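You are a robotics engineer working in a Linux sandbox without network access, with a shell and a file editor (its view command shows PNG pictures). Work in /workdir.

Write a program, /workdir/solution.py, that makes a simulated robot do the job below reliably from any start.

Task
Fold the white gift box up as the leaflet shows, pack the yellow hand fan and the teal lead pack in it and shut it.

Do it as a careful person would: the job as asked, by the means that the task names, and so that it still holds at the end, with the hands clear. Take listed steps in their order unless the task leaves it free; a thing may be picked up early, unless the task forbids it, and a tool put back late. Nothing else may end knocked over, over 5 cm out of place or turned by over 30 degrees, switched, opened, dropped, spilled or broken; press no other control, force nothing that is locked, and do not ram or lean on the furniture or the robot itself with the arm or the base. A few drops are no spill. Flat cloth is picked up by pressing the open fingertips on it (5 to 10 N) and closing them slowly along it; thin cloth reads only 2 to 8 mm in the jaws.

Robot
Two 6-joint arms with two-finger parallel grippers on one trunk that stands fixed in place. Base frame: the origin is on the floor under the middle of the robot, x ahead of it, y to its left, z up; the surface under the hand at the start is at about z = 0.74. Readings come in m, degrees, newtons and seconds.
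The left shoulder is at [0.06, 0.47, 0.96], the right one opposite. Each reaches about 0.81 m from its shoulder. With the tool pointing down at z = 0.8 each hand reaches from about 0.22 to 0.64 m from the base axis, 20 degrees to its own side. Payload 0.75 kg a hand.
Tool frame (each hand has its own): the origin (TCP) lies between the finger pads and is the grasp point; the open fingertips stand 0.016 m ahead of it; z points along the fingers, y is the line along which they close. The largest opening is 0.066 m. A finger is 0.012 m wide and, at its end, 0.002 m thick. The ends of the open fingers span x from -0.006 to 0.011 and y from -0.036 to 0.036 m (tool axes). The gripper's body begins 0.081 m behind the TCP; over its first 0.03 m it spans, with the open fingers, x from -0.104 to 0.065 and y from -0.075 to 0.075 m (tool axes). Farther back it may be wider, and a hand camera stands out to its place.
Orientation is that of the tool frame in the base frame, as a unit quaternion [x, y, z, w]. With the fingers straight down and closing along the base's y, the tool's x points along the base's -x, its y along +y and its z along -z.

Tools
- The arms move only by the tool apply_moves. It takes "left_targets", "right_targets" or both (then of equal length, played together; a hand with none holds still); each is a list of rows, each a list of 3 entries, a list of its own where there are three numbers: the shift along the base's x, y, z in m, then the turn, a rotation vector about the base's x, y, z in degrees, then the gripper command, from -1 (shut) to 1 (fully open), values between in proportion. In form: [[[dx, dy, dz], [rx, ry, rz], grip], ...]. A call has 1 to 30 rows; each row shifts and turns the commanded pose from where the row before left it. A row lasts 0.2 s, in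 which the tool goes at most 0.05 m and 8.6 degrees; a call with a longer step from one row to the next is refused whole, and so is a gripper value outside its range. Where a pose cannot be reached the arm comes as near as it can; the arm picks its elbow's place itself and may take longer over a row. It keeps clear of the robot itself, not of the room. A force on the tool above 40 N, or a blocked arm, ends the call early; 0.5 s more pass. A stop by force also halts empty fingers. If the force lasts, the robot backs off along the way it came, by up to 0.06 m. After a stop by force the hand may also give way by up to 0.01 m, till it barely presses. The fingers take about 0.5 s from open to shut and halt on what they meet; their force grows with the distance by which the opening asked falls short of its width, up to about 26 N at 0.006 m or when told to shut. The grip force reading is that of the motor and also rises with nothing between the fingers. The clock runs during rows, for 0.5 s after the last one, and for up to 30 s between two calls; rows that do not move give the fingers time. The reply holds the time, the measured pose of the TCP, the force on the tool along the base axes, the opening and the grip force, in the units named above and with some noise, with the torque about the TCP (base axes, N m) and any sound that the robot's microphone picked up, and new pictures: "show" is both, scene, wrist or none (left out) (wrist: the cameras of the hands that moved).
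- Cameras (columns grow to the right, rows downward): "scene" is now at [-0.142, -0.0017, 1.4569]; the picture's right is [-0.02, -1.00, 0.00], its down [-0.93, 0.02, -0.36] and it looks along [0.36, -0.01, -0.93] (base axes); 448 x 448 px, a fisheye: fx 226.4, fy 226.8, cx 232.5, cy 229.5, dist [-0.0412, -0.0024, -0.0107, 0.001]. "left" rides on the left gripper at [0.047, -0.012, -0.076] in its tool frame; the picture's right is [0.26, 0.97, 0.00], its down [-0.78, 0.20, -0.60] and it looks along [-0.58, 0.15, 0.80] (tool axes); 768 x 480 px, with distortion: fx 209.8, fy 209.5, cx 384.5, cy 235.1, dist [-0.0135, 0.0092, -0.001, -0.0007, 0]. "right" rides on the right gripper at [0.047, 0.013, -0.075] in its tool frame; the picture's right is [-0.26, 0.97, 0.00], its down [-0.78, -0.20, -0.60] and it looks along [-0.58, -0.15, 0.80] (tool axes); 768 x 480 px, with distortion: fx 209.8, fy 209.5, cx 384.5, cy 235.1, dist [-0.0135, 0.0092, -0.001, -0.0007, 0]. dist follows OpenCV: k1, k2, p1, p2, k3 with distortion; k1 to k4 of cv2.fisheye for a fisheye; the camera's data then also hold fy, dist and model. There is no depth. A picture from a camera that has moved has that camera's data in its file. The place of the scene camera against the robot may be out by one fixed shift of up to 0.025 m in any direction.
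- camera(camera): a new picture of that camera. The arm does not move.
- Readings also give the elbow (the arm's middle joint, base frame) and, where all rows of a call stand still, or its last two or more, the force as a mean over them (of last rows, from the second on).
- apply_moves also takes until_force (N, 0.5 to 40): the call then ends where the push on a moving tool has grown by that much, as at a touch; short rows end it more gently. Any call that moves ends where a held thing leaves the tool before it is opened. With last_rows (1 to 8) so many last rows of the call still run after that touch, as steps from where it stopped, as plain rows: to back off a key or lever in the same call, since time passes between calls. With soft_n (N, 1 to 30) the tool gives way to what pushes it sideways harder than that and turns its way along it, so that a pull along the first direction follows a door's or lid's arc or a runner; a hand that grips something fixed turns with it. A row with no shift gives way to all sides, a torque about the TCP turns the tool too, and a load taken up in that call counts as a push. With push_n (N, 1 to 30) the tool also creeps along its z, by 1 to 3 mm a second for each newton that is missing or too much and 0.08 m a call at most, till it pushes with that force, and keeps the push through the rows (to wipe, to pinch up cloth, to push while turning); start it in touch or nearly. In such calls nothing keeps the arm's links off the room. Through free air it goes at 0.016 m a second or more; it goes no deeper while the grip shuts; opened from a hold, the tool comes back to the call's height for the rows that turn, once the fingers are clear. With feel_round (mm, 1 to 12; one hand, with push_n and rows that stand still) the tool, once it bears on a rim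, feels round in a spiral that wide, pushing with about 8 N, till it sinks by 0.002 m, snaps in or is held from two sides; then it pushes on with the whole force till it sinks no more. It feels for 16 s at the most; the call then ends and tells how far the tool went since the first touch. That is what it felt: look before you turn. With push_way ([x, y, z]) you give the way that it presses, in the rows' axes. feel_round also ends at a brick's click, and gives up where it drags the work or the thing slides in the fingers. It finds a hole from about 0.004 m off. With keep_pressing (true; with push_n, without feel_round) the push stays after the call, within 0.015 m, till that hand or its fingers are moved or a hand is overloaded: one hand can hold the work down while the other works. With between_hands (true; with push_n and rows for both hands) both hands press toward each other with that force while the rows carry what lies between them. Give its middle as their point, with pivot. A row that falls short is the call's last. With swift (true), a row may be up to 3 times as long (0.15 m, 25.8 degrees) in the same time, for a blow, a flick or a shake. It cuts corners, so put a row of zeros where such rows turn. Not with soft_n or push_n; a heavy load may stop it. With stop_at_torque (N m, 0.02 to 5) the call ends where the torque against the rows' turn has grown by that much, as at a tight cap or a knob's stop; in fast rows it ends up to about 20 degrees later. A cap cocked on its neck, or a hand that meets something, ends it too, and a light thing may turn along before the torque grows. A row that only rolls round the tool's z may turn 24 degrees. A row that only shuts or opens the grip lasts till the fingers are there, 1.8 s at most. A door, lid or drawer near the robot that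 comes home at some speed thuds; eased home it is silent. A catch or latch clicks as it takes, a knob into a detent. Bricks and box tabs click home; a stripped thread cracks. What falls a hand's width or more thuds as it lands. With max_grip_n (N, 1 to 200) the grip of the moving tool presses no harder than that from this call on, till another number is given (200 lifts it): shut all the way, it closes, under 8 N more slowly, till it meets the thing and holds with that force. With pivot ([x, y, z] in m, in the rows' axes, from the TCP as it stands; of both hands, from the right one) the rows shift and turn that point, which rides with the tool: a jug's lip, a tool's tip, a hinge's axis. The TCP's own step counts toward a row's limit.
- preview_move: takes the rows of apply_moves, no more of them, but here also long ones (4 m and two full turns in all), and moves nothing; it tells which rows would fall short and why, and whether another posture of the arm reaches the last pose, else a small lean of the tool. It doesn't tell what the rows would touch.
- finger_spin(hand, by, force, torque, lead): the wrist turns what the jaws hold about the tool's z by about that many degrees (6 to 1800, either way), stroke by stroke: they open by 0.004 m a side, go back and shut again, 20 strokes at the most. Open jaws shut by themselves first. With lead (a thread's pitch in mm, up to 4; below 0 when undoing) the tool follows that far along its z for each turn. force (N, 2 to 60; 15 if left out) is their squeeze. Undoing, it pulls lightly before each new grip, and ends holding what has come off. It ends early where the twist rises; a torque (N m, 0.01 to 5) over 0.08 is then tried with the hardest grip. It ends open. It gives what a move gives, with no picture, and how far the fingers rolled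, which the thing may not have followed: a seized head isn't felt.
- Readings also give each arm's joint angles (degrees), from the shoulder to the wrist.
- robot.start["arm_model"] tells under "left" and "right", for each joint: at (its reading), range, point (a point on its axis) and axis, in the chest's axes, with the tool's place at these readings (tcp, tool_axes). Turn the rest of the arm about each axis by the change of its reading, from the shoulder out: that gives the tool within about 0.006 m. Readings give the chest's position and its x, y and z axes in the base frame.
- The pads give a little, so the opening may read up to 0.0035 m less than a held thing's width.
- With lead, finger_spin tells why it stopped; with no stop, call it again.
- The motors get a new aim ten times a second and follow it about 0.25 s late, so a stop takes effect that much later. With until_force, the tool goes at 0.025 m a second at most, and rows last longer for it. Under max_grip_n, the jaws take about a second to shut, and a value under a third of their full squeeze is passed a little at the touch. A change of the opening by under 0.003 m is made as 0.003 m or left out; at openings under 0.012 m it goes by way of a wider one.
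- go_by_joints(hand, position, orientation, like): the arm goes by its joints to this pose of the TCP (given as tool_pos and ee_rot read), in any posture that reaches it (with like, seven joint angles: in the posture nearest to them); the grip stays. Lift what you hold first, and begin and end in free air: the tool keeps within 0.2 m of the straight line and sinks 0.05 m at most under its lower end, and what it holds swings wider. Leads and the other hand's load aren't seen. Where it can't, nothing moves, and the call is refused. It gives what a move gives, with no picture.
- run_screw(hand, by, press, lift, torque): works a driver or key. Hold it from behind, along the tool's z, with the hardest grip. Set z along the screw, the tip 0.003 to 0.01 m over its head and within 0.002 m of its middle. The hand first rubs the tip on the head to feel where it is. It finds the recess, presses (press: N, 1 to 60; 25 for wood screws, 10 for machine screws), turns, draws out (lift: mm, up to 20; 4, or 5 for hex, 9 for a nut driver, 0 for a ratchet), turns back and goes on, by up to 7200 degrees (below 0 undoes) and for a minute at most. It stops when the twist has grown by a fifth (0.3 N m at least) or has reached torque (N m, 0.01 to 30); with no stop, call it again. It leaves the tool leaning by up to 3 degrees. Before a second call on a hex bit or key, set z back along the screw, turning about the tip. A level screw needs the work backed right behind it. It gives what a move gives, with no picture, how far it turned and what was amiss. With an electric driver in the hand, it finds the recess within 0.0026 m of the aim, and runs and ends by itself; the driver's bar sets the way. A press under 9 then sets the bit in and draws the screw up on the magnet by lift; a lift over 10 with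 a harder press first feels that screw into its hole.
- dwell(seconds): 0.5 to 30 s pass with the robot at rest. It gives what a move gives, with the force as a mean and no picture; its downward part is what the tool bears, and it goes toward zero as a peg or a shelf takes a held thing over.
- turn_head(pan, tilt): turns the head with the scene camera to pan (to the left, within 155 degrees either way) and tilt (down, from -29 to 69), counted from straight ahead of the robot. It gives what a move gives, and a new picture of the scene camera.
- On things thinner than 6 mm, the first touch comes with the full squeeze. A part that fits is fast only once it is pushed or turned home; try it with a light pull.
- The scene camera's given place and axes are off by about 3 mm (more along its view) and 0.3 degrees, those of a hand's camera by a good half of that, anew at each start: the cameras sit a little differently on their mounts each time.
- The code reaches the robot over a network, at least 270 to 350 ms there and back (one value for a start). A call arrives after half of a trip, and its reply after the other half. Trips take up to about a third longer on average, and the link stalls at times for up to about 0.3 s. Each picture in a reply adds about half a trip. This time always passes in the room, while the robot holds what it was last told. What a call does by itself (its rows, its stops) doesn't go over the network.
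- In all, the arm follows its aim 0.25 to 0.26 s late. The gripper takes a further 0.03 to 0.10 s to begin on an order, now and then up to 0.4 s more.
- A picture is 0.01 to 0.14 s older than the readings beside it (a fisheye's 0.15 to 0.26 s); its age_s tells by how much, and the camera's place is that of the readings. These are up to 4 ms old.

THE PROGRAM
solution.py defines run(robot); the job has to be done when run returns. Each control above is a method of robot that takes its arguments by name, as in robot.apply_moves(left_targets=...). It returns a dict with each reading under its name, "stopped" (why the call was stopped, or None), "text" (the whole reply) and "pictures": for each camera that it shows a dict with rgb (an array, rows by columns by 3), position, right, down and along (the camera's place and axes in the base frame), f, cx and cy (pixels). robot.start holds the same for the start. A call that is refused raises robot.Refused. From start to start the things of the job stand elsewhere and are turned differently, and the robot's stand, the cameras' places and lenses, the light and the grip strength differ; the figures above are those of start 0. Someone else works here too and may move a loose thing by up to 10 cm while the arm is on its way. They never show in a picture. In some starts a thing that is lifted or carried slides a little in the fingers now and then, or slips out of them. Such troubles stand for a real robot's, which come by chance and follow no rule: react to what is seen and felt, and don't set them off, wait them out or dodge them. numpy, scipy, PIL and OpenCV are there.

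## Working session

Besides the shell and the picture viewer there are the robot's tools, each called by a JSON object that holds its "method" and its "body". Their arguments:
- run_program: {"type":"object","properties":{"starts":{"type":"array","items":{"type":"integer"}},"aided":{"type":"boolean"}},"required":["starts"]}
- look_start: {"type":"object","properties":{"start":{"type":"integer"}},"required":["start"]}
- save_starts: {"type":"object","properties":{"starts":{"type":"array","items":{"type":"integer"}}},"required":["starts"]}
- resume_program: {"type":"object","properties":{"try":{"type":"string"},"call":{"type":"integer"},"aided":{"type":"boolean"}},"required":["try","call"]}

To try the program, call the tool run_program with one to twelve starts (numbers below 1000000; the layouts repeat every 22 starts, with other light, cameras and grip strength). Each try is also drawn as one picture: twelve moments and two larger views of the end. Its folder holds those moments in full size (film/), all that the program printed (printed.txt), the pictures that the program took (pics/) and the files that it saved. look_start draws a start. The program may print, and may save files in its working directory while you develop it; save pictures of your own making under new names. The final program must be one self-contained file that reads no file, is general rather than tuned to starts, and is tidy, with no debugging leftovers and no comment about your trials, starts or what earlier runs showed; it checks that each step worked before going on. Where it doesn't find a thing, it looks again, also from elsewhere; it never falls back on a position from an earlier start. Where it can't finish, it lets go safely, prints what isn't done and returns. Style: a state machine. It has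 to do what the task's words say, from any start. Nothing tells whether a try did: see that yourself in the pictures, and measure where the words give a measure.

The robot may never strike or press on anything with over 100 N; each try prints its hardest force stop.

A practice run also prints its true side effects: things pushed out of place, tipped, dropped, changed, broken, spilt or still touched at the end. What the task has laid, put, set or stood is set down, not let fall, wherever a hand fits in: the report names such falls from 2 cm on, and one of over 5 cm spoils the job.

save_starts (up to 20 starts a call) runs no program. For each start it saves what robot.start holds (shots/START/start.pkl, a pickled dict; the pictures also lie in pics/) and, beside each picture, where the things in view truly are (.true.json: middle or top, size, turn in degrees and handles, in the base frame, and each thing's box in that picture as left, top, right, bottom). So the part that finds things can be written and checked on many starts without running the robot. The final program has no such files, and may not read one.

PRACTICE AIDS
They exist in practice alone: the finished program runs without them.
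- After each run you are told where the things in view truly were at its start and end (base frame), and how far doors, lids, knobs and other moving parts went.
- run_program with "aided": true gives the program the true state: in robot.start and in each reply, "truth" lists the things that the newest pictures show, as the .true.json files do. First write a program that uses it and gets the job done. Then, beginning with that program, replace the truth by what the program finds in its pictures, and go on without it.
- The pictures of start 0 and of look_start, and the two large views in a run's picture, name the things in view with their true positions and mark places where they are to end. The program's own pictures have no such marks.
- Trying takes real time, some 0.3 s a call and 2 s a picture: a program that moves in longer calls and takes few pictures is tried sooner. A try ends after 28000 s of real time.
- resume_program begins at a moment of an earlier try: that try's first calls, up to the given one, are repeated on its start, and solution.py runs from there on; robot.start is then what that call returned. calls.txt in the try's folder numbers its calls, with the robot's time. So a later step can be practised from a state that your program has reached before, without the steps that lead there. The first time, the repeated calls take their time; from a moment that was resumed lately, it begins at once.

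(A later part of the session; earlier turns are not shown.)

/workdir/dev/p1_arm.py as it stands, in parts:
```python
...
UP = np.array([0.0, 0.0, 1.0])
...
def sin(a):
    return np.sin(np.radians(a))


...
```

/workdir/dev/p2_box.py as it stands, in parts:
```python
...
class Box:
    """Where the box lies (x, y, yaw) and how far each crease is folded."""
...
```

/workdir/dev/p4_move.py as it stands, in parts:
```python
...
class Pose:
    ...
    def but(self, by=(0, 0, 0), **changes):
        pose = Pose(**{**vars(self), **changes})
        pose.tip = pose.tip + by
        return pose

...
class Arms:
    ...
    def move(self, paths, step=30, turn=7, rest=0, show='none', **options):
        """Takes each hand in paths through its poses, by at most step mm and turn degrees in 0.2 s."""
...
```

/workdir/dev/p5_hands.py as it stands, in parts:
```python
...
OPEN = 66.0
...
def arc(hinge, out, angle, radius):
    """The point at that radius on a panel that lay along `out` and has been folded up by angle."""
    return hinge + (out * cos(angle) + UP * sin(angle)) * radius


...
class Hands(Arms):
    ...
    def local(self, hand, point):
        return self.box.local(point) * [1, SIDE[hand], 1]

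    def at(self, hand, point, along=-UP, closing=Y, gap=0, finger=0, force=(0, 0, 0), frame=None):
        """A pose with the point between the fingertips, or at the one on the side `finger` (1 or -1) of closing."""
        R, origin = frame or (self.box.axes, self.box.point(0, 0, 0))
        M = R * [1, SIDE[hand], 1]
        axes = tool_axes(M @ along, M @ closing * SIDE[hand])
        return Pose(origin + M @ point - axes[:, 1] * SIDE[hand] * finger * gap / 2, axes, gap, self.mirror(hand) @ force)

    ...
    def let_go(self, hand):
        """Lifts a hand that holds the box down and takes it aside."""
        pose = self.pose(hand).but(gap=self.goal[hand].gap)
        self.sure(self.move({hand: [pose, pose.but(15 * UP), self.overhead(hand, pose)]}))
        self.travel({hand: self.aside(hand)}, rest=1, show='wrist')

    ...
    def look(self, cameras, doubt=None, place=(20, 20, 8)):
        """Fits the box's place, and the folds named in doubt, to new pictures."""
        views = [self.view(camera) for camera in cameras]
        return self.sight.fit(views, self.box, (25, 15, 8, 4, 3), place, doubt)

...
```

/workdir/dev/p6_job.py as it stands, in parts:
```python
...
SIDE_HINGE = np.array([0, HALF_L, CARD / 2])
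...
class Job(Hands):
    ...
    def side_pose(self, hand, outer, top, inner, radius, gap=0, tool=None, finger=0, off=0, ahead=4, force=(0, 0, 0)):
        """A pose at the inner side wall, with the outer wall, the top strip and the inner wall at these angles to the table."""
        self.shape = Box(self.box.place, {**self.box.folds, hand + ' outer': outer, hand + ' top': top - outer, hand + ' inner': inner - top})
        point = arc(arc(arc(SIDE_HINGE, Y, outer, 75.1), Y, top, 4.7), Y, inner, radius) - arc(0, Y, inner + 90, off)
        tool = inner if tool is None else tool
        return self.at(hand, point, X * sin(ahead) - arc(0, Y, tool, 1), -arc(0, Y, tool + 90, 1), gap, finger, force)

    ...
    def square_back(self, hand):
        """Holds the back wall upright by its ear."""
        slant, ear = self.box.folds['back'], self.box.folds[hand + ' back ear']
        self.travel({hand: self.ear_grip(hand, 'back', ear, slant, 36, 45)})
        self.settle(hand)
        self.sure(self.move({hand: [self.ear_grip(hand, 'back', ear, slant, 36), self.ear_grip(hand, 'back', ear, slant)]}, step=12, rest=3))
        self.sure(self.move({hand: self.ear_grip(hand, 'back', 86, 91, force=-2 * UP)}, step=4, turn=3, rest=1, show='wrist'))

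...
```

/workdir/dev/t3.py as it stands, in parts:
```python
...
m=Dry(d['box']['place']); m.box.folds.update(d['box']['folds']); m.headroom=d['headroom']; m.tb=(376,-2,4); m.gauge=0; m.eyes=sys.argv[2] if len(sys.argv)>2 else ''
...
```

View /workdir/runs/050_start2/film.png

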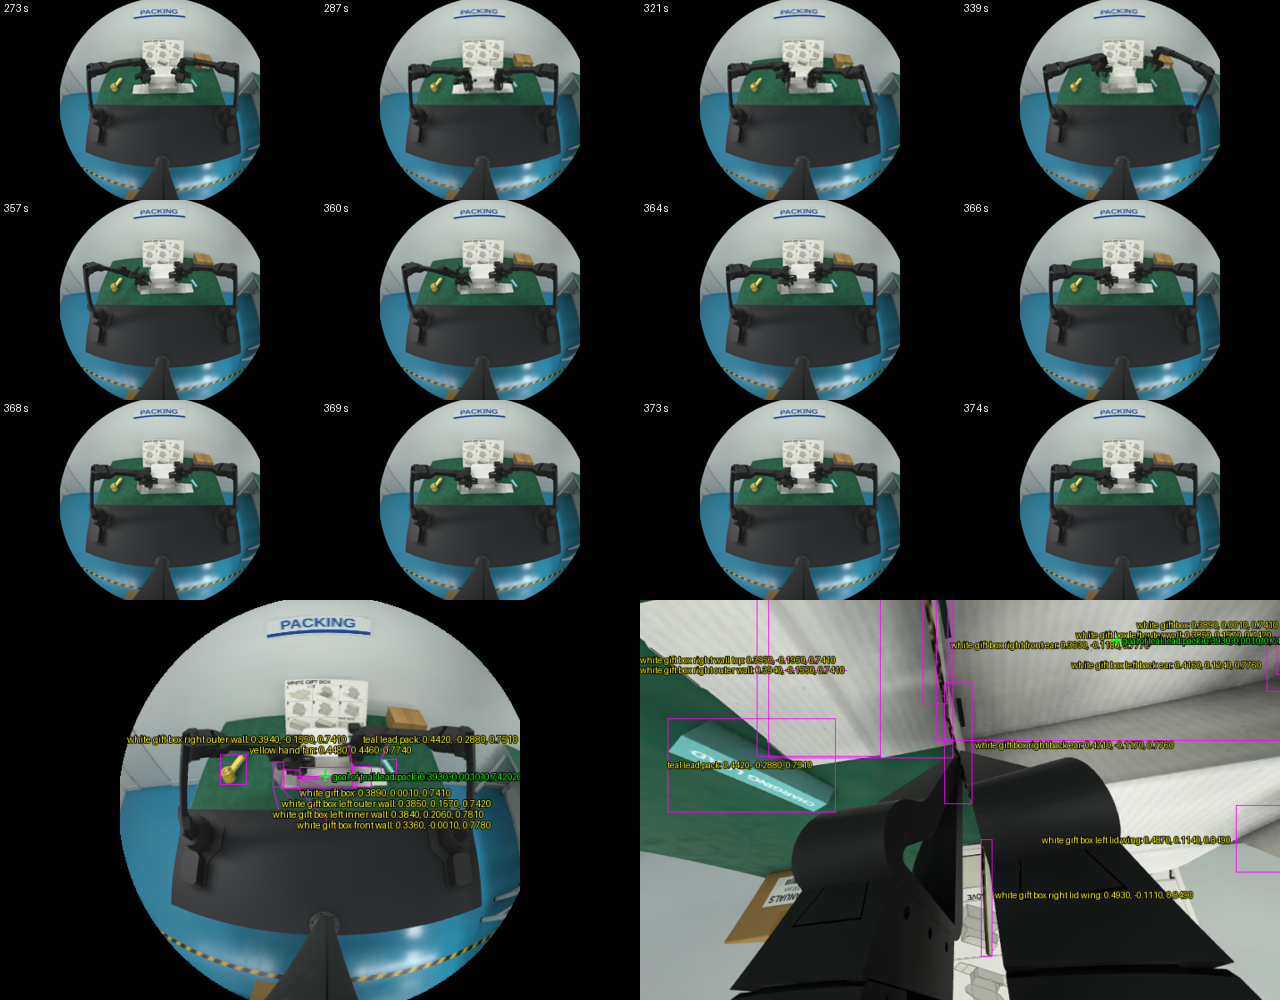

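```bash
cd /workdir && cat dev/lg.py dev/viewer.py | head -100; python3 dev/lg.py 050_start2 116 127 lo lt li; ls runs/050_start2/pics | head -50
```

```text
"""lg.py RUN a b [names] : per-call forces, tips and true folds"""
import sys,glob
exec(open('/workdir/dev/viewer.py').read().split("if __name__")[0])
np.set_printoptions(precision=1,suppress=True,linewidth=200)
L=pickle.load(open(sorted(glob.glob(f'/workdir/runs/{sys.argv[1]}*'))[-1]+'/log.pkl','rb'))
sh=lambda n: n if ' ' not in n else ''.join(w[0] for w in n.split())
for l in L:
    if int(sys.argv[2])<=l['n']<=int(sys.argv[3]):
        r=l['r']; st=pickle.loads(l['state']); b=Box(**st['box']); _,P=logged(l) if l['tb'] else (0,{})
        print(l['n'],l['tag'][:14].ljust(14),'t%.0f'%r['time_s'],*['%s %s g%.1f F%s'%(h[0],b.local(P[h].tip),P[h].gap,np.round(r[h+'_ft_force']).astype(int)) for h in HANDS],l['tb'],*['%s=%.0f'%(sh(k),v) for k,v in l['tf'].items() if sh(k) in sys.argv[4:]])
import os,pickle,sys
D=os.path.dirname(os.path.abspath(__file__))
if 'Pose' not in globals():
    for f in('p1_arm','p2_box','p3_see','p4_move'): exec(open(f'{D}/{f}.py').read())
from scipy.spatial import ConvexHull
def cub(x,y,z): return np.array([[a,b,c] for a in x for b in y for c in z],float)
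def parts(gap):
    P={}
    for s in(1,-1):
        P['f%+d'%s]=np.vstack([cub((-3.5,8.5),(0,2),(16,)),cub((-32,32),(5,26),(-50,)),cub((-25,25),(5,22),(-78,))])*[1,s,1]+[0,s*gap/2,0]
    P['rail']=cub((-33,28),(-75,75),(-78,-101)); P['cam']=cub((28,65),(-25,25),(-72,-95)); P['d405']=cub((-104,-33),(-22,22),(-88,-135)); P['body']=cub((-30,30),(-30,30),(-101,-200))
    return P
def hand_solids(pose,hand=None):
    p=pose.tip-pose.axes@TIP; S={k:v@pose.axes.T+p for k,v in parts(pose.gap).items()}
    if hand:
        q=pose.joints(hand,np.array([50,30,90,0,60,0]))
        if q is not None:
            e,w,R,ax=chain(hand,q); c=cub((-25,25),(-25,25),(-25,25)); S['fore']=np.vstack([c+e,c+w])
    return S
def box_solids(box):
    return {n:np.vstack([np.c_[PANELS[n][3],np.full(len(PANELS[n][3]),z)] for z in(-.75,.75)])@R.T+t for n,(R,t) in box.frames().items()}
def dist(A,B):
    """GJK-like (Frank-Wolfe) distance between convex point sets; 0 when they overlap"""
    x=A.mean(0)-B.mean(0); S=[]
    from scipy.optimize import nnls
    for i in range(30):
        s=A[np.argmin(A@x)]-B[np.argmax(B@x)]
        if x@x-x@s<1e-2*max(np.linalg.norm(x),1e-3): break
        S.append(s); M=np.array(S).T; w,_=nnls(np.vstack([M,np.full(len(S),1e4)]),np.r_[0,0,0,1e4]); x=M@w/w.sum(); S=[a for a,b in zip(S,w) if b>0]
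        if x@x<1e-4: return 0.
    return float(np.linalg.norm(x))
def near(A,B,lim=6):
    out=[]
    for a,P in A.items():
        for b,Q in B.items():
            if ((P.min(0)-Q.max(0)>lim)|(Q.min(0)-P.max(0)>lim)).any(): continue
            d=dist(P,Q)
            if d<lim: out.append((a,b,round(d,1)))
    return out
ROOM={'table':cub((100,800),(-700,700),(700,740)),'plate':cub((-100,180),(-600,600),(810,830))}
def draw(box,poses,eye,centre=None,size=(330,300),scale=0.8,text=''):
    eye=unit(eye); r=unit(np.cross(UP if abs(eye[2])<.99 else [1,0,0],eye)); u=np.cross(eye,r); c=box.point(20,0,80) if centre is None else centre
    im=np.full((size[1],size[0],3),(60,110,60),np.uint8); Z=np.full(im.shape[:2],-1e9)
    S=[(v,(255,255,255) if 'ear' not in n and 'wing' not in n else (200,220,255)) for n,v in box_solids(box).items()]+[(cub((100,180),(-300,300),(810,830)),(60,60,60))]
    for h,p in poses.items(): S+=[(v,((230,120,90) if h=='left' else (90,120,230)) if k[0]=='f' and k!='fore' else (130,130,140)) for k,v in hand_solids(p,h).items()]
    for v,col in S:
        H=ConvexHull(v,qhull_options='QJ'); q=np.c_[size[0]/2+(v-c)@r*scale,size[1]/2-(v-c)@u*scale,(v-c)@eye]
        for t,e in zip(H.simplices,H.equations):
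            if e[:3]@eye<=1e-3: continue
            m=np.zeros(im.shape[:2],np.uint8); cv2.fillConvexPoly(m,np.round(q[t,:2]*8).astype(np.int32),1,shift=3); yy,xx=np.nonzero(m)
            if not len(yy): continue
            try: k=np.linalg.solve(np.c_[q[t,:2],np.ones(3)],q[t,2])
            except Exception: continue
            z=np.clip(k[0]*xx+k[1]*yy+k[2],q[t,2].min(),q[t,2].max()); ok=z>Z[yy,xx]; Z[yy[ok],xx[ok]]=z[ok]
            im[yy[ok],xx[ok]]=np.array(col)*(0.62+0.38*(e[:3]@unit(eye+0.7*u+0.4*r)))
    cv2.putText(im,text,(3,12),0,.4,(255,255,0)); return im
def sheet(ims,cols,name='/workdir/v.png'):
    ims=ims+[np.zeros_like(ims[0])]*(-len(ims)%cols)
    cv2.imwrite(name,np.vstack([np.hstack(ims[i:i+cols]) for i in range(0,len(ims),cols)])[...,::-1])
def logged(l):
    r=l['r']; P={}
    for h in HANDS:
        p,R=forward(h,joint_readings(r,h)+l['error'][h][:6]); P[h]=Pose(p+R@TIP,R,r[h+'_width']*1000)
    b=Box(np.array(l['tb'][:3],float)+l.get('gauge',0),{n:l['tf'].get(n,0) for n in FOLDS}); return b,P
EYES={'f':[-1,0,0.001],'l':[0,1,0.001],'r':[0,-1,0.001],'t':[0,0,1],'a':[-1,0.8,0.8],'b':[-1,-0.8,0.8],'c':[0.6,1,0.7],'k':[1,0,0.001]}
if __name__=='__main__':
    import glob
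    L=pickle.load(open(sorted(glob.glob(f'/workdir/runs/{sys.argv[1]}*'))[-1]+'/log.pkl','rb')); ims=[]
    for a in sys.argv[3:]:
        for i in (range(*map(int,a.split(':'))) if ':' in a else [int(a)]):
            l=[l for k,l in enumerate(L) if l.get('n',k+1)==i][0]; b,P=logged(l)
            ims+=[draw(b,P,b.axes@EYES[e],text='%d %s'%(i,l['tag'])) for e in sys.argv[2]]
    sheet(ims,4 if len(sys.argv[2])!=3 else 3)
116 crease_sid     t327 l [ -0.3 190.4   7.8] g1.3 F[-5  4  3] r [ -1.9 -46.1   1.6] g0.0 F[ 4  0 17] (390, 1, 3.0, 0) li=1 lt=99 lo=5
117 crease_sid     t330 l [ -0.1 180.   42.5] g20.3 F[ 0  0 -4] r [ -1.9 -46.1   1.6] g0.0 F[ 4  0 16] (390, 1, 3.0, 0) li=16 lt=52 lo=28
118 crease_sid     t332 l [  0.3 162.4 139.3] g36.2 F[ 0  1 -6] r [ -1.9 -46.1   1.6] g0.0 F[ 4  0 17] (390, 1, 3.0, 0) li=16 lt=52 lo=28
119 let_go         t336 l [  0.3 161.2 141.3] g36.2 F[ 2 -2 -4] r [ -3.2 -49.4 176.7] g0.0 F[-1 -1 -5] (390, 1, 3.0, 0) li=16 lt=52 lo=28
120 travel<let_go  t340 l [  4.3 161.8 142.6] g36.2 F[ 3 -2 -4] r [  10.  -200.7  197.1] g66.0 F[8 6 1] (390, 1, 3.0, 0) li=16 lt=52 lo=28
121 travel<square_ t342 l [  4.8 161.3 143.9] g36.2 F[ 2 -2 -3] r [  57.8 -121.2  101.6] g36.0 F[3 3 2] (390, 1, 3.0, 0) li=16 lt=52 lo=28
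122 square_bac     t345 l [  4.8 161.3 143.9] g36.2 F[ 2 -2 -2] r [  43.  -118.1   65. ] g0.8 F[ 7  5 15] (390, 1, 3.0, 0) li=16 lt=52 lo=28
123 square_bac     t347 l [  5.  161.1 145.2] g36.2 F[ 3 -2 -2] r [  25.3 -116.4   60.8] g0.8 F[8 6 3] (391, 1, 2.0, 1) li=16 lt=52 lo=28
124 roll_side      t351 l [ -0.9 203.9  71.6] g66.0 F[-6  3  4] r [  25.2 -116.8   61.3] g0.8 F[6 5 1] (390, 1, 2.0, 1) li=16 lt=51 lo=0
125 roll_side      t355 l [  1.6 100.9  85.6] g66.0 F[ 0  2 -4] r [  24.2 -117.1   60.7] g0.8 F[5 3 2] (390, 1, 2.0, 0) li=47 lt=51 lo=0
126 roll_side      t358 l [  1.2 103.   73.7] g41.5 F[-2  2 11] r [  23.7 -117.6   60.2] g0.8 F[5 3 1] (389, 1, 2.0, 0) li=26 lt=51 lo=0
127 roll_side      t360 l [ 0.8 99.6 70.8] g42.0 F[-5  4  4] r [  23.3 -116.7   61.1] g0.8 F[4 3 2] (389, 1, 2.0, 0) li=26 lt=51 lo=0
135_left.json
135_left.png
135_right.json
135_right.png
137_left.json
137_left.png
137_right.json
137_right.png
140_left.json
140_left.png
140_right.json
140_right.png
149_left.json
149_left.png
152_left.json
152_left.png
153_left.json
153_left.png
155_left.json
155_left.png
157_right.json
157_right.png
161_right.json
161_right.png
163_left.json
163_left.png
164_left.json
164_left.png
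164_scene.json
164_scene.png
165_left.json
165_left.png
165_scene.json
165_scene.png
166_left.json
166_left.png
166_scene.json
166_scene.png
167_left.json
167_left.png
167_scene.json
167_scene.png
168_left.json
168_left.png
168_scene.json
168_scene.png
169_left.json
169_left.png
169_scene.json
169_scene.png
```

```bash
cd /workdir && cat dev/b4.py; cat dev/t3.py dev/dry.py; cat dev/p3_see.py
```

```text
def sg(m,hand,outer,top,inner,gap=0,radius=50,tool=None,finger=0,off=0,ahead=8,force=(0,0,0)):
    m.shape=Box(m.box.place,{**m.box.folds,hand+' outer':outer,hand+' top':top-outer,hand+' inner':inner-top})
    point=arc(arc(arc(np.array([0,HALF_L,CARD/2]),Y,outer,75.1),Y,top,4.7),Y,inner,radius)-arc(0,Y,inner+90,off)
    tool=inner if tool is None else tool
    return m.at(hand,point,X*sin(ahead)-arc(0,Y,tool,1),-arc(0,Y,tool+90,1),gap,finger,force)
def ear(m,hand,wall,slant,e,gap=0,out=0):
    s=1 if wall=='back' else -1
    m.shape=Box(m.box.place,{**m.box.folds,wall:slant,f'{hand} {wall} ear':e})
    point=np.array([s*(HALF_W+47),146,0])+s*X*out
    return m.at(hand,point,-s*X*cos(6)-Y*sin(6)*s,-UP,gap,frame=m.shape.frames()[f'{hand} {wall} ear'])
def fork(m,h,outer,tool=35,gap=66,radius=64,off=1,ahead=0,push=0):
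    point=arc(np.array([0,HALF_L,CARD/2]),Y,outer,radius)-arc(0,Y,outer+90,off)
    m.shape=Box(m.box.place,{**m.box.folds,h+' outer':outer,h+' top':51,h+' inner':14})
    return m.at(h,point,X*sin(ahead)-arc(0,Y,tool,1),-arc(0,Y,tool+90,1),gap,1,-push*Y)
def roll(m,h,inner,tool,r,ahead,push=1,top=70,slack=0):
    tip=arc(arc(np.array([0,HALF_L,75.85]),Y,90+top,4.7),Y,inner,r)+arc(0,Y,inner-90,.75)
    gap=min(66,(119+slack-tip[1])/sin(tool))
    m.shape=Box(m.box.place,{**m.box.folds,h+' outer':90,h+' top':top,h+' inner':inner-90-top})
    return m.at(h,tip,X*sin(ahead)-arc(0,Y,tool,1),-arc(0,Y,tool+90,1),gap,-1,-push*Y)
def body(m):
    h='left'; o='right'; m.quiet=False; g=partial(sg,m,h,ahead=15); F=partial(fork,m,h); R=partial(roll,m,h)
    m.move({h:F(89,40)},rest=1)
    q=m.pose(o).but(gap=0); m.move({o:[q,q.but(15*UP),m.at(o,[0,60,110],lean(10),-X)]})
    for wall,e in(('front',69),('back',81)):
        m.move({o:[ear(m,o,wall,77,e,36,55),ear(m,o,wall,77,e,36),ear(m,o,wall,77,e)]},step=15,rest=3,show='both')
        m.move({o:[ear(m,o,wall,slant,e) for slant in(83,88,93)]},step=5,rest=2,show='both')
        if wall=='front': m.move({o:[ear(m,o,wall,92,e,24),ear(m,o,wall,92,e,24,55)]},step=15,rest=1,show='both')
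    for inner,tool,r,ahead in((165,42,24,0),(185,50,27,4),(210,64,32,9),(235,80,38,15),(255,88,44,15),(264,90,48,15)):
        m.move({h:R(inner,tool,r,ahead,.5)},step=6,turn=4,rest=1,show='both') or m.move({h:R(inner,tool,r,ahead,.5)},step=6,turn=4,rest=1,show='both')
    m.move({h:R(270,90,48,15,0,90,1)},rest=3,show='both')
    m.move({h:g(90,180,270,0,48,90,-1,.75)},rest=3,show='both')
    m.move({h:g(90,180,270,30,48,90,0,-2)},rest=3,show='both')
import sys
exec(open('/workdir/dev/dry.py').read().split("if __name__=='__main__':\n    a=sys")[0])
exec(open('/workdir/dev/st.py').read()); import base64; d=pickle.loads(base64.b64decode(STATE[0]))
m=Dry(d['box']['place']); m.box.folds.update(d['box']['folds']); m.headroom=d['headroom']; m.tb=(376,-2,4); m.gauge=0; m.eyes=sys.argv[2] if len(sys.argv)>2 else ''
m.goal={h:Pose(**g) for h,g in d['goal'].items()}; m.q={h:m.goal[h].joints(h) for h in HANDS}; m.shape=None; m.reply['left_ft_force']=0
if len(sys.argv)>3: m.only=list(map(int,sys.argv[3:]))
exec(open('/workdir/dev/%s.py'%sys.argv[1]).read()); body(m)
if m.ims: sheet(m.ims,5)
"""dry.py x,y,yaw|all step,step [eyes] [moves] : kinematic dry run, reports reach and clearance, draws the end pose of moves"""
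import sys,os
exec(open(os.path.dirname(os.path.abspath(__file__))+'/viewer.py').read().split("if __name__")[0])
for f in('p5_hands','p6_job','dbg')+tuple(os.environ.get('X','').split()): exec(open(f'{D}/{f}.py').read())
LAY=[(365,-142,-29),(305,-15,-31),(312,18,4),(331,29,-7),(338,-105,30),(341,78,-24),(259,34,-14),(337,9,-9),(296,-35,-16),(299,-58,-15),(323,2,-30),(291,80,13),(318,58,-6),(332,-47,0),(254,22,5),(297,-46,2),(283,-63,-4),(281,18,-10),(287,-13,-6),(329,-56,24),(282,-70,-24),(286,-5,-23)]
class Dry(Job):
    def __init__(s,place):
        s.box=Box(place); s.ims=[]; s.t=0; s.n=0; s.eyes=''; s.only=None; s.headroom=120; s.shape=None; s.mute=False; s.near='right'
        s.goal={h:Pose([310,SIDE[h]*130+np.clip(place[1],-60,60),850],rot_x(-SIDE[h]*30)@rot_z(-SIDE[h]*50)@tool_axes(-UP,Y),66) for h in HANDS}; s.q={h:s.goal[h].joints(h) for h in HANDS}
        s.reply={'text':'click','stopped':None}
    def pose(s,h): return s.goal[h]
    def settle(s,*a): pass
    def gap(s,h): return max(s.goal[h].gap,1)
    def felt(s,h): return s.goal[h].force
    def call(s,*a,**k): pass
    def look(s,*a,**k): return dict.fromkeys(NAMES,50)
    def move(s,paths,step=30,turn=7,rest=0,**k):
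        tag=caller(); s.n+=1; W={}; free='travel' in tag or 'let_go' in tag
        paths={h:p if isinstance(p,list) else [p] for h,p in paths.items()}
        B=box_solids(s.shape if s.shape and not free else s.box)
        for i in range(max(map(len,paths.values()))):
            legs={h:(s.goal[h],p[min(i,len(p)-1)]) for h,p in paths.items()}
            n=1+int(max(max(np.linalg.norm(b.tip-a.tip)/step,np.linalg.norm(to_vector(b.axes@a.axes.T))/turn) for a,b in legs.values())); s.t+=n*.2
            for j in range(1,n+1):
                for h,(a,b) in legs.items():
                    s.goal[h]=a.toward(b,j/n); q=s.goal[h].joints(h,s.q[h])
                    if q is None: W[h+' UNREACH']=s.goal[h].tip; continue
                    if (q<JOINT_MIN).any() or (q>JOINT_MAX).any() or np.abs(q-s.q[h]).max()>60: W[h+' LIMIT']=q.round()
                    if q[4]<15: W[h+' singular']=min(W.get(h+' singular',99),round(q[4]))
                    if q[2]<30: W[h+' stretched']=round(q[2])
                    s.q[h]=q
                if (j==n or j%3==0) and not s.mute:
                    S={h:hand_solids(s.goal[h],h) for h in HANDS}
                    hits=[('L'+a,'R'+b,d) for a,b,d in near(S['left'],S['right'],24)]
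                    for h in paths:
                        hits+=[(h[0]+a,b,d) for a,b,d in near(S[h],ROOM,22) if not(b=='table' and(a[0]=='f' or d>12))]
                        if free: hits+=[(h[0]+a,b,d) for a,b,d in near(S[h],B,3) if not(a[0]=='f' and b=='floor')]
                    for a,b,d in hits: W[a+'/'+b]=min(W.get(a+'/'+b,99),d)
        s.t+=0.9+rest*.2
        for h in HANDS if not s.mute else():
            for a,b,d in near(hand_solids(s.goal[h],h),B,5):
                if a[0]!='f' or a=='fore' or (d<.01 and os.environ.get('F')): W[h[0]+a+'/'+b]=d
        if W and not s.mute: print(' ',s.n,tag,str(W).replace("'",'').replace('array',''))
        if(s.only is None and not free) or s.n in(s.only or()): s.ims+=[draw(s.shape if s.shape and not free else s.box,s.goal,s.box.axes@EYES[e],text='%d %s'%(s.n,tag),size=(260,240),scale=.6) for e in s.eyes if not s.mute]
        if free: s.shape=None
        return True
if __name__=='__main__':
    a=sys.argv[1]
    for place in LAY if a=='all' else [LAY[int(i)] for i in a.split(',')]:
        m=Dry(place); m.eyes=sys.argv[3] if len(sys.argv)>3 else ''; print(LAY.index(place),place)
        if len(sys.argv)>4: m.only=list(map(int,sys.argv[4:]))
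        for step in sys.argv[2].split(','): m.mute=step[0]=='_'; eval('m.'+step.lstrip('_').replace(';',',')+('' if step[-1]==')' else '()'))
    print('time',round(m.t))
    if m.ims: sheet(m.ims,5 if len(m.eyes)==1 else 6 if len(m.eyes)==3 else 4)
# ---------------------------------------------------------------- seeing

def is_mat(c):
    return (c[..., 1] > 1.3 * c[..., 0] + 3) & (c[..., 1] > 1.02 * c[..., 2]) & (c[..., 0] < 95)


def is_card(c, white):
    return (c[..., 0] > 0.78 * c[..., 1]) & (c[..., 2] > 0.68 * c[..., 1]) & (c[..., 1] > 0.36 * white)


class View:
    """One picture, with the camera's pose as it was read and as it is reckoned to be."""

    def __init__(self, name, reply):
        picture = reply['pictures'][name]
        self.name, self.lens = name, picture
        self.rgb = cv2.GaussianBlur(np.asarray(picture['rgb'], np.float32), (0, 0), 0.7)
        u, _, v = np.linalg.svd(np.array([picture['right'], picture['down'], picture['along']]).T)
        self.read = (np.array(picture['position']) * 1000, u @ v)
        self.at, self.axes = self.read
        self.joints = joint_readings(reply, name) if name in HANDS else None
        self.slack = np.zeros(6)
        self.white = 170.0

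    def corrected(self, error):
        """The camera's pose, given the errors of the joints' zeros and of its mount."""
        at, axes = self.read
        if self.joints is None:
            return at + error[:3], to_matrix(error[3:]) @ axes
        p0, R0 = forward(self.name, self.joints)
        p, R = forward(self.name, self.joints + error[:6])
        return p + R @ ((at - p0) @ R0 + error[6:9]), R @ to_matrix(error[9:]) @ R0.T @ axes

    def locate(self, error):
        at, axes = self.corrected(error)
        self.at, self.axes = at + self.slack[:3], to_matrix(self.slack[3:]) @ axes

    def pixels(self, points):
        return self.through_lens((np.asarray(points) - self.at) @ self.axes)

    def through_lens(self, q):
        d = self.lens['dist']
        if self.lens['model'] == 'fisheye':
            r = np.hypot(q[..., 0], q[..., 1]) + 1e-9
            angle = np.arctan2(r, q[..., 2])
            k = angle * np.polyval([d[3], d[2], d[1], d[0], 1], angle ** 2) / r
            x, y = q[..., 0] * k, q[..., 1] * k
        else:
            depth = np.maximum(q[..., 2], 0.01)
            a, b = q[..., 0] / depth, q[..., 1] / depth
            r2 = np.minimum(a * a + b * b, 9)
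            k = np.polyval([d[4], d[1], d[0], 1], r2)
            x = a * k + 2 * d[2] * a * b + d[3] * (r2 + 2 * a * a)
            y = b * k + d[2] * (r2 + 2 * b * b) + 2 * d[3] * a * b
        return np.stack([self.lens['cx'] + self.lens['f'] * x, self.lens['cy'] + self.lens['fy'] * y], -1)

    def colours(self, pixels):
        pixels = np.clip(pixels, -50, 2000).astype(np.float32)
        return cv2.remap(self.rgb, pixels[..., 0], pixels[..., 1], cv2.INTER_LINEAR)

    def from_above(self, xs, ys, height):
        x, y = np.meshgrid(xs, ys, indexing='ij')
        return self.colours(self.pixels(np.stack([x, y, np.full_like(x, TABLE + height)], -1)))


def joint_readings(reply, hand):
    return np.array(reply[hand + '_joint angles'])[[0, 1, 3, 4, 5, 6]]


def find_blank(view):
    """Rough place of the flat blank in a picture of the scene camera, or None."""
    step, reach = 4.0, 85
    xs, ys = np.arange(-200, 1000, step), np.arange(-700, 700, step)
    top = view.from_above(xs, ys, CARD)
    mat = is_mat(top)
    card = is_card(top, 170) & (cv2.blur(mat.astype(np.float32), (61, 61)) > 0.03)
    evidence = card.astype(np.float32) - mat
    best = (0.45, None)
    for yaw in range(-180, 180, 3):
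        shape = np.zeros((2 * reach + 1, 2 * reach + 1), np.uint8)
        for *_, outline in PANELS.values():
            cv2.fillPoly(shape, [np.round((outline @ rot_z(yaw)[:2, :2].T)[:, ::-1] / step + reach).astype(np.int32)], 1)
        pattern = 2.0 * shape - cv2.dilate(shape, np.ones((13, 13)))
        score = cv2.matchTemplate(evidence, pattern.astype(np.float32), cv2.TM_CCORR) / np.abs(pattern).sum()
        i, j = np.unravel_index(score.argmax(), score.shape)
        if score[i, j] > best[0]:
            best = (score[i, j], Box([xs[i + reach], ys[j + reach], yaw]))
    return best[1]


def fingertip_pixels(views):
    """The near corners of the two open fingertips, from several pictures of one hand's camera."""
    view = views[0]
    lightest = np.max([v.rgb[..., 1] for v in views], axis=0)
    found = []
    for s in (1, -1):
        guess = np.round(fingertip_guess(view, s, np.zeros(12))).astype(int)
        patch = lightest[guess[1] - 16:guess[1] + 17, guess[0] - 16:guess[0] + 17]
        patch = cv2.resize(patch, None, fx=4, fy=4, interpolation=cv2.INTER_LINEAR)
        dark, light = np.percentile(patch, (4, 70))
        v, u = np.nonzero(patch < (dark + light) / 2)
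        outward = (-0.7 * s, -0.7) if s * SIDE[view.name] < 0 else (-0.25 * s, -0.97)
        k = np.argmax(u * outward[0] + v * outward[1])
        clear = light > 2.2 * dark and 4 < u[k] < 128 and 4 < v[k] < 128
        found.append(guess - 16 + (np.array([u[k], v[k]]) + 0.5) / 4 - 0.5 if clear else None)
    return found


def fingertip_guess(view, s, error):
    p, R = forward(view.name, view.joints + error[:6])
    at, axes = view.corrected(error)
    return view.through_lens((p + R @ [8.5, 33.0 * s, 16.0] - at) @ axes)


def model_edges(view, frames):
    """The edge samples in view: their numbers, places, pixels, pixel normals, and whether card lies behind."""
    R = np.array([frames[name][0] for name in NAMES])[EDGE_PANEL]
    at = np.einsum('nij,nj->ni', R, EDGE_AT) + np.array([frames[name][1] for name in NAMES])[EDGE_PANEL]
    out, face = np.einsum('nij,nj->ni', R, EDGE_OUT), R[:, :, 2]
    facing = (face * unit(view.at - at)).sum(1)
    at = at + face * np.sign(facing)[:, None] * CARD / 2
    pixel = view.pixels(at)
    along = unit(view.pixels(at + np.cross(face, out)) - pixel)
    normal = view.pixels(at + out) - pixel
    normal = unit(normal - along * (normal * along).sum(1)[:, None])
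    height, width = view.rgb.shape[:2]
    distance = np.linalg.norm(at - view.at, axis=1)
    seen = ((np.abs(facing) > 0.12) & ((at - view.at) @ view.axes[:, 2] > 0.3 * distance)
            & (pixel > 4).all(1) & (pixel < [width - 5, height - 5]).all(1))
    k = np.nonzero(seen)[0]
    aside = unit(out[k] - unit(at[k] - view.at) * (out[k] * unit(at[k] - view.at)).sum(1)[:, None]) * 3
    hidden = first_hit(frames, view.at, at[k]) < 1 - 8 / distance[k]
    behind = first_hit(frames, view.at, at[k] + aside) < np.inf
    k, behind = k[~hidden], behind[~hidden]
    return k, at[k], pixel[k], normal[k], behind


def match_edges(view, frames, reach):
    """For each edge sample, where the picture shows the edge: number, place, normal and miss in pixels."""
    k, at, pixel, normal, behind = model_edges(view, frames)
    k, at, pixel, normal = k[~behind], at[~behind], pixel[~behind], normal[~behind]
    if not len(k):
        return k, at, normal, np.zeros(0)
    steps = np.arange(-reach - 4, reach + 4.1, 0.5)
    profile = view.colours(pixel[:, None] + steps[:, None] * normal[:, None])
    drop = profile[:, 6:-10, 0] - profile[:, 10:-6, 0]
    drop *= is_card(profile[:, :-16], view.white) & is_mat(profile[:, 16:])
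    rows, best = np.arange(len(k)), drop.argmax(1)
    good = (drop[rows, best] > 15) & (best > 0) & (best < drop.shape[1] - 1)
    best = np.clip(best, 1, drop.shape[1] - 2)
    a, b, c = drop[rows, best - 1], drop[rows, best], drop[rows, best + 1]
    miss = steps[8:-8][best] + 0.25 * (a - c) / np.minimum(a - 2 * b + c, -1e-6) * ((a > 0) & (c > 0))
    return k[good], at[good], normal[good], miss[good]


class Sight:
    """Fits the box model to pictures, and learns on the way how far the arms and cameras are out."""

    PRIOR = {'left': [1.5, 1.5, 1.5, 3, 3, 3, 2, 2, 2, 0.25, 0.25, 0.25], 'scene': [15, 15, 15, 0.3, 0.3, 0.3]}
    PRIOR['right'] = PRIOR['left']
    SLACK = np.array([0.7, 0.7, 0.7, 0.12, 0.12, 0.12])

    def __init__(self):
        self.error = {name: np.zeros(len(prior)) for name, prior in self.PRIOR.items()}
        self.fingertips = {}

    def _camera_slope(self, view):
        """How the camera's pose changes with each error."""
        error = self.error[view.name]
        at, axes = view.corrected(error)
        moved = [view.corrected(error + 0.01 * e) for e in np.eye(len(error))]
        return np.array([np.r_[a - at, to_vector(R @ axes.T)] for a, R in moved]).T / 0.01

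    def _fingertip_rows(self, hand):
        view, found = self.fingertips[hand]
        error = self.error[hand]
        for s, pixel in zip((1, -1), found):
            if pixel is not None:
                guess = fingertip_guess(view, s, error)
                yield np.array([fingertip_guess(view, s, error + 0.01 * e) - guess for e in np.eye(12)]).T / 0.01, pixel - guess

    def fit(self, views, box, reaches, place_doubt=(30, 30, 10), fold_doubt=None, learn=False):
        """Moves box onto the pictures. Gives the edge points that agree, per panel."""
        start, fold_doubt = box.copy(), fold_doubt or {}
        names = list(self.PRIOR) if learn else []
        doubt = [place_doubt, [fold_doubt.get(name, 0.01) for name in FOLDS]]
        doubt += [self.PRIOR[name] for name in names] + [self.SLACK] * len(views)
        ends = np.cumsum([len(d) for d in doubt])
        span = [slice(end - len(d), end) for end, d in zip(ends, doubt)]
        weight = 1 / np.concatenate(doubt) ** 2
        for reach in reaches:
            off = [box.place - start.place, [box.folds[name] - start.folds[name] for name in FOLDS]]
            off = np.concatenate(off + [self.error[name] for name in names] + [v.slack for v in views])
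            frames, slopes, misses, panels = box.frames(), [], [], []
            for view, own in zip(views, span[-len(views):]):
                view.locate(self.error[view.name])
                k, at, normal, miss = match_edges(view, frames, reach)
                pixel = view.pixels(at)
                shift = np.stack([((view.pixels(at + 0.1 * e) - pixel) * normal).sum(1) / 0.1 for e in np.eye(3)], 1)

                def turn(centre):
                    return np.radians(np.cross(at - centre, shift))

                slope = np.zeros((len(k), len(off)))
                slope[:, :3] = np.c_[shift[:, :2], turn(box.point(0, 0, 0))[:, 2]]
                for j, name in enumerate(FOLDS):
                    R, t = frames[name]
                    axis = R @ np.cross(PANELS[name][2], UP)
                    slope[:, 3 + j] = turn(R @ PANELS[name][1] + t) @ axis * CARRIES[EDGE_PANEL[k], j]
                slope[:, own] = -np.c_[shift, turn(view.at)]
                if learn:
                    slope[:, span[2 + names.index(view.name)]] = slope[:, own] @ self._camera_slope(view)
                slopes.append(slope), misses.append(miss), panels.append(EDGE_PANEL[k])
            slope, miss, panels = np.vstack(slopes), np.concatenate(misses), np.concatenate(panels)
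            fixed, pull = np.diag(weight), -weight * off
            for hand in self.fingertips if learn else ():
                block = span[2 + names.index(hand)]
                for rows, gap in self._fingertip_rows(hand):
                    fixed[block, block] += rows.T @ rows / 0.7 ** 2
                    pull[block] += rows.T @ gap / 0.7 ** 2
            step = np.zeros(len(off))
            for scale in np.geomspace(reach, max(reach / 8, 0.6), 6):
                trust = 1 / (1 + ((miss - slope @ step) / scale) ** 2) ** 2
                step = np.linalg.solve(fixed + (slope.T * trust) @ slope, pull + slope.T @ (trust * miss))
            box.place += step[:3]
            for name, change in zip(FOLDS, step[span[1]]):
                box.folds[name] += change
            for name, block in zip(names, span[2:]):
                self.error[name] = self.error[name] + step[block]
            for view, own in zip(views, span[-len(views):]):
                view.slack = view.slack + step[own]
        for view in views:
            view.locate(self.error[view.name])
        agree = panels[np.abs(miss - slope @ step) < 1.2]
        return {name: int((agree == i).sum()) for i, name in enumerate(NAMES)}
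```

```bash
cd /workdir && cat dev/sheet.py; grep -n "" runs/050_start2/calls.txt | sed -n '116,128p' | cut -c1-220; python3 dev/viewer.py 050_start2 f 118 123 124 125
```

```text
import sys,glob
from PIL import Image, ImageDraw
import numpy as np
run=sorted(glob.glob('/workdir/runs/'+sys.argv[1]+'*'))[-1]; cols=int(sys.argv[2]); sc=float(sys.argv[3])
fs=[]
for a in sys.argv[4:]:
    fs+=sorted(f for f in glob.glob(f'{run}/pics/*{a}*.png'))
w,h=int(768*sc),int(480*sc)
W=Image.new('RGB',(w*cols,h*((len(fs)-1)//cols+1)))
for i,f in enumerate(fs):
    im=Image.open(f)
    if 'scene' in f: im=im.crop((112,70,352,220))
    else: im=im.rotate(180)
    im=im.resize((w,h),Image.BICUBIC); im=Image.fromarray((255*(np.array(im)/255)**0.75).astype(np.uint8))
    ImageDraw.Draw(im).text((4,4),f.split('/')[-1][:-4],fill=(255,255,0)); W.paste(im,(i%cols*w,i//cols*h))
W.save('/workdir/v.png'); print(len(fs))
116:116 327.2 s apply_moves
117:117 329.8 s apply_moves
118:118 332.3 s apply_moves
119:119 335.6 s apply_moves
120:120 339.5 s apply_moves
121:121 341.9 s apply_moves
122:122 344.6 s apply_moves
123:123 347.3 s apply_moves
124:124 351.0 s apply_moves
125:125 355.3 s apply_moves
126:126 357.5 s apply_moves
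127:127 359.5 s apply_moves
128:128 361.7 s apply_moves
```

View /workdir/v.png

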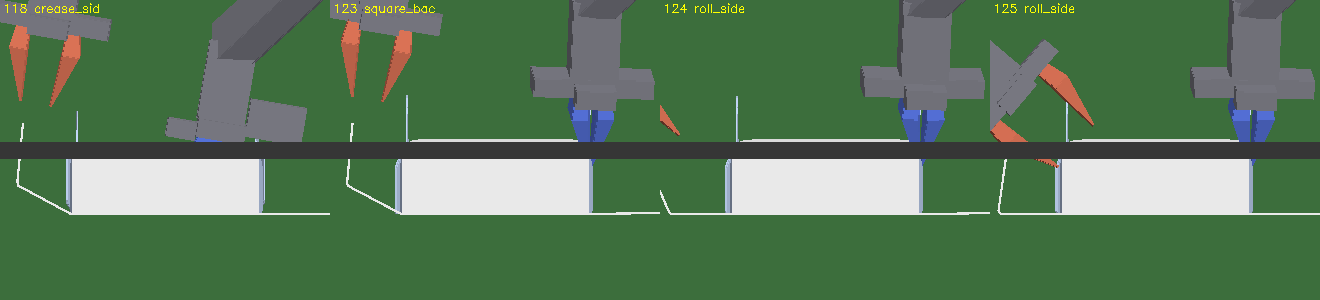

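```bash
cd /workdir && python3 dev/sheet.py 050_start2 2 0.7 155_left 157_right 161_right 163_left
```

```text
4
```

View /workdir/v.png

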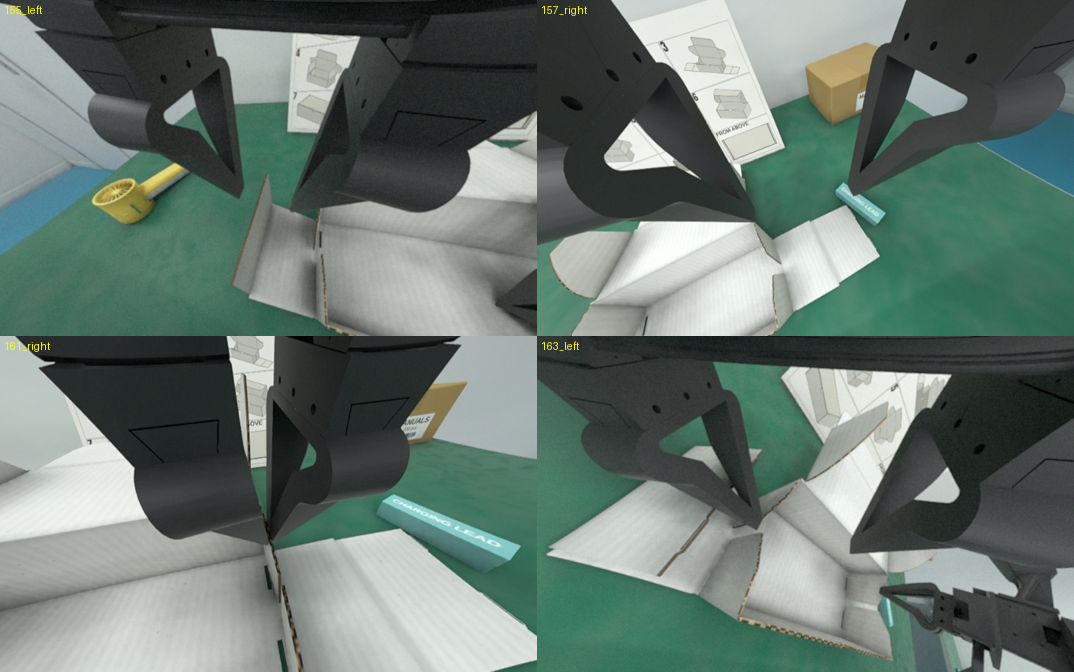

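```bash
cd /workdir && cat > dev/b6.py <<'EOF'
def body(m):
    h='left'; o='right'; m.quiet=False
    def lifting(outer, radius=64, tool=35, gap=OPEN):
        m.shape = Box(m.box.place, {**m.box.folds, h + ' outer': outer, h + ' top': 51, h + ' inner': 14})
        point = arc(SIDE_HINGE, Y, outer, radius) - arc(0, Y, outer + 90, 1)
        return m.at(h, point, -arc(0, Y, tool, 1), -arc(0, Y, tool + 90, 1), gap, 1)
    def rolling(inner, tool, radius, ahead, slack=0):
        tip = m.local(h, m.side_pose(h, 90, 170, inner, radius, off=0.75).tip)
        return m.side_pose(h, 90, 170, inner, radius, (119 + slack - tip[1]) / sin(tool), tool, -1, 0.75, ahead, -0.5 * Y)
    for p in (m.side_pose(h, 30, 81, 95, 115, 40, 90, 0, 50, 0),lifting(32,170),lifting(20,140),lifting(20,112),lifting(24, 80), lifting(45, 68), lifting(65), lifting(80), lifting(90, tool=40)):
        m.move({h:p},step=10,rest=1,show='both')
    for step in ((165, 42, 24, 0), (185, 50, 27, 4), (210, 64, 32, 9), (235, 80, 38, 15), (255, 88, 44, 15), (264, 90, 48, 15), (270, 90, 48, 15)):
        m.move({h: rolling(*step)}, step=6, turn=4, rest=1, show='both') or m.move({h: rolling(*step)}, step=6, turn=4, rest=1, show='both')
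    m.move({h:m.goal[h].but(gap=0)},rest=3,show='both')
    m.move({h:m.side_pose(h,90,180,270,48,30,90,0,-2,15)},rest=3,show='both')
EOF
./mr b6 050_start2 123 && timeout 100 python3 dev/t3.py b6
```

```text
square_bac 347.3
```

{"method": "resume_program", "body": {"try": "050_start2", "call": 123, "aided": true}}

```text
start 2: the program ran to its end; ended at 386 s after 18 calls; force stops 0; side effects: gift box right back ear is still touched; gift box left back ear is still touched; picture: runs/051_start2/film.png
truly, at the start (base frame, m): white gift box middle [0.312, 0.018, 0.741], turned -86.0 degrees; yellow hand fan middle [0.448, 0.446, 0.774], turned -15.0 degrees; white gift box inside top [0.316, 0.018, 0.742], turned -86.0 degrees; teal lead pack middle [0.44, -0.285, 0.751], turned -155.0 degrees; white gift box left back ear middle [0.393, 0.163, 0.741], turned to 0.0 degrees (shut 90.0, open 0.0); white gift box left lid wing middle [0.484, 0.167, 0.741], turned to 0.0 degrees (shut 90.0, open 0.0); white gift box left inner wall middle [0.298, 0.253, 0.741], turned to 0.0 degrees (shut 90.0, open 0.0); white gift box right outer wall middle [0.322, -0.138, 0.741], turned to -0.0 degrees (shut 90.0, open 0.0); white gift box right back ear middle [0.41, -0.116, 0.741], turned to 0.0 degrees (shut 90.0, open 0.0); white gift box left wall top middle [0.3, 0.214, 0.741], turned to 0.0 degrees (shut 90.0, open 0.0); white gift box back wall middle [0.403, 0.024, 0.741], turned to -0.0 degrees (shut 90.0, open 0.0); white gift box right wall top middle [0.324, -0.177, 0.741], turned to 0.0 degrees (shut 90.0, open 0.0); white gift box left outer wall middle [0.303, 0.174, 0.741], turned to -0.0 degrees (shut 90.0, open 0.0); white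 gift box right front ear middle [0.232, -0.127, 0.741], turned to -0.0 degrees (shut 90.0, open 0.0); white gift box front wall middle [0.222, 0.013, 0.741], turned to -0.0 degrees (shut 90.0, open 0.0); white gift box right inner wall middle [0.327, -0.216, 0.741], turned to 0.0 degrees (shut 90.0, open 0.0)
truly, at the end (base frame, m): white gift box middle [0.389, 0.001, 0.741], turned -88.0 degrees; yellow hand fan middle [0.448, 0.446, 0.774], turned -15.0 degrees; white gift box inside top [0.393, 0.001, 0.742], turned -88.0 degrees; teal lead pack middle [0.442, -0.288, 0.751], turned -158.0 degrees; white gift box left front ear middle [0.355, 0.116, 0.777], turned to 87.9 degrees (shut 90.0, open 0.0); white gift box left back ear middle [0.416, 0.127, 0.776], turned to 65.0 degrees (shut 90.0, open 0.0); white gift box right back ear middle [0.421, -0.117, 0.776], turned to 84.7 degrees (shut 90.0, open 0.0); white gift box left outer wall middle [0.384, 0.157, 0.741], turned to 0.5 degrees (shut 90.0, open 0.0); white gift box right front ear middle [0.362, -0.118, 0.777], turned to 85.4 degrees (shut 90.0, open 0.0); white gift box right lid wing middle [0.492, -0.111, 0.849], turned to 80.9 degrees (shut 90.0, open 0.0); white gift box left wall top middle [0.383, 0.195, 0.744], turned to 49.4 degrees (shut 90.0, open 0.0); white gift box right outer wall middle [0.393, -0.155, 0.741], turned to 0.0 degrees (shut 90.0, open 0.0); white gift box left inner wall middle [0.382, 0.207, 0.781], turned to 24.5 degrees (shut 90.0, open 0.0); white gift box right wall top middle [0.394, -0.195, 0.741], turned to 0.0 degrees (shut 90.0, open 0.0); white gift box left lid wing middle [0.486, 0.114, 0.849], turned to 89.1 degrees (shut 90.0, open 0.0); white gift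 box back wall middle [0.441, 0.002, 0.779], turned to 91.9 degrees (shut 90.0, open 0.0)
truly, parts that move: white gift box left back ear turns from 90 (shut) to 0 (open) degrees: 0 at the start, 0 to 88.5 on the way, 65 at the end; white gift box left lid wing turns from 90 (shut) to 0 (open) degrees: 0 at the start, 0 to 89.6 on the way, 89.1 at the end; white gift box left inner wall turns from 90 (shut) to 0 (open) degrees: 0 at the start, 0 to 77.2 on the way, 24.5 at the end; white gift box right outer wall turns from 90 (shut) to 0 (open) degrees: -0 at the start, -0 to 0.8 on the way, 0 at the end; white gift box right back ear turns from 90 (shut) to 0 (open) degrees: 0 at the start, 0 to 85.7 on the way, 84.7 at the end; white gift box left wall top turns from 90 (shut) to 0 (open) degrees: 0 at the start, -0.2 to 99.1 on the way, 49.4 at the end; white gift box back wall turns from 90 (shut) to 0 (open) degrees: -0 at the start, -0 to 92 on the way, 91.9 at the end; white gift box right wall top turns from 90 (shut) to 0 (open) degrees: 0 at the start, 0 to 0 on the way, 0 at the end
#124  l e[ 1 -2 -3] | 
#125  l e[ 1  1 -1] | box=(390,1,2.0,1) lo=0
#126  l e[-1  2 -2] | box=(390,1,2.0,0)
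#127  l e[ 0  3 -3] | box=(389,1,2.0,0)
#128  l e[ 0  3 -3] | li=32 lt=62
#129  l e[ 0  3 -5] | li=46 lt=78
#130  l e[ 0  3 -5] | li=52 lt=83
#131  l e[ 1  2 -4] | box=(388,0,2.0,0) lt=81
#132  l e[ 1  3 -4] | li=45
#133  l e[ 1 -2  5] | box=(389,1,2.0,0) lfe=91 li=26 lt=51
#134  l e[ 2 -3  9] | 
#135  l e[ 2 -6 10] | lbe=82 lfe=93
#136  l e[ 1 -8  8] | 
#137  l e[-2 -1 -2] | lbe=70 lfe=88
#138  l e[-2 -2 -1] | box=(388,1,2.0,0)
#139  l e[-1 -3 -2] w6.3 | 
#140  l e[-1 -1 -1] w0.8 | box=(389,1,2.0,0) lfe=90
#141  l e[-1  0 -2] | box=(388,1,2.0,0) lbe=65 lfe=88 li=24 lt=49
real 86 (388, 1, 2.0, 0) back=92 front=90 lbe=65 lfe=88 li=24 lt=49 lw=89 lid=-86 rbe=85 rfe=85 rw=81
```

```bash
cd /workdir
cat > dev/b6.py <<'EOF'
def body(m):
    h='left'; o='right'; m.quiet=False
    def lifting(outer, radius=64, tool=35, gap=OPEN):
        m.shape = Box(m.box.place, {**m.box.folds, h + ' outer': outer, h + ' top': 51, h + ' inner': 14})
        point = arc(SIDE_HINGE, Y, outer, radius) - arc(0, Y, outer + 90, 1)
        return m.at(h, point, -arc(0, Y, tool, 1), -arc(0, Y, tool + 90, 1), gap, 1)
    def rolling(inner, tool, radius, ahead, slack=0):
        tip = m.local(h, m.side_pose(h, 90, 170, inner, radius, off=0.75).tip)
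        return m.side_pose(h, 90, 170, inner, radius, (119 + slack - tip[1]) / sin(tool), tool, -1, 0.75, ahead, -0.5 * Y)
    m.move({h:[m.side_pose(h, 30, 81, 95, 105, 40, 60, 0, 20, 0), lifting(22, 130), lifting(20, 105)]}, step=15,show='both')
    m.move({h:[lifting(20,80),lifting(42,68)]},step=8,rest=1,show='both')
    m.let_go(o); m.look([o],{'front':8,'back':8,'lid':8,'right back ear':8,'right front ear':8}); m.square_back(o)
    m.move({h:[lifting(65), lifting(80), lifting(90, tool=40)]},step=8,rest=1,show='both')
    for step in ((165, 42, 24, 0), (185, 50, 27, 4), (210, 64, 32, 9), (235, 80, 38, 15), (255, 88, 44, 15), (264, 90, 48, 15), (270, 90, 48, 15)):
        m.move({h: rolling(*step)}, step=6, turn=4, rest=1, show='both') or m.move({h: rolling(*step)}, step=6, turn=4, rest=1, show='both')
    g=m.goal[h]
    for d in (3,6,10): m.move({h:g.but(force=-d*UP)},rest=2,show='both')
EOF
./mr b6 050_start2 118 && timeout 100 python3 dev/t3.py b6
```

```text
crease_sid 332.3
```

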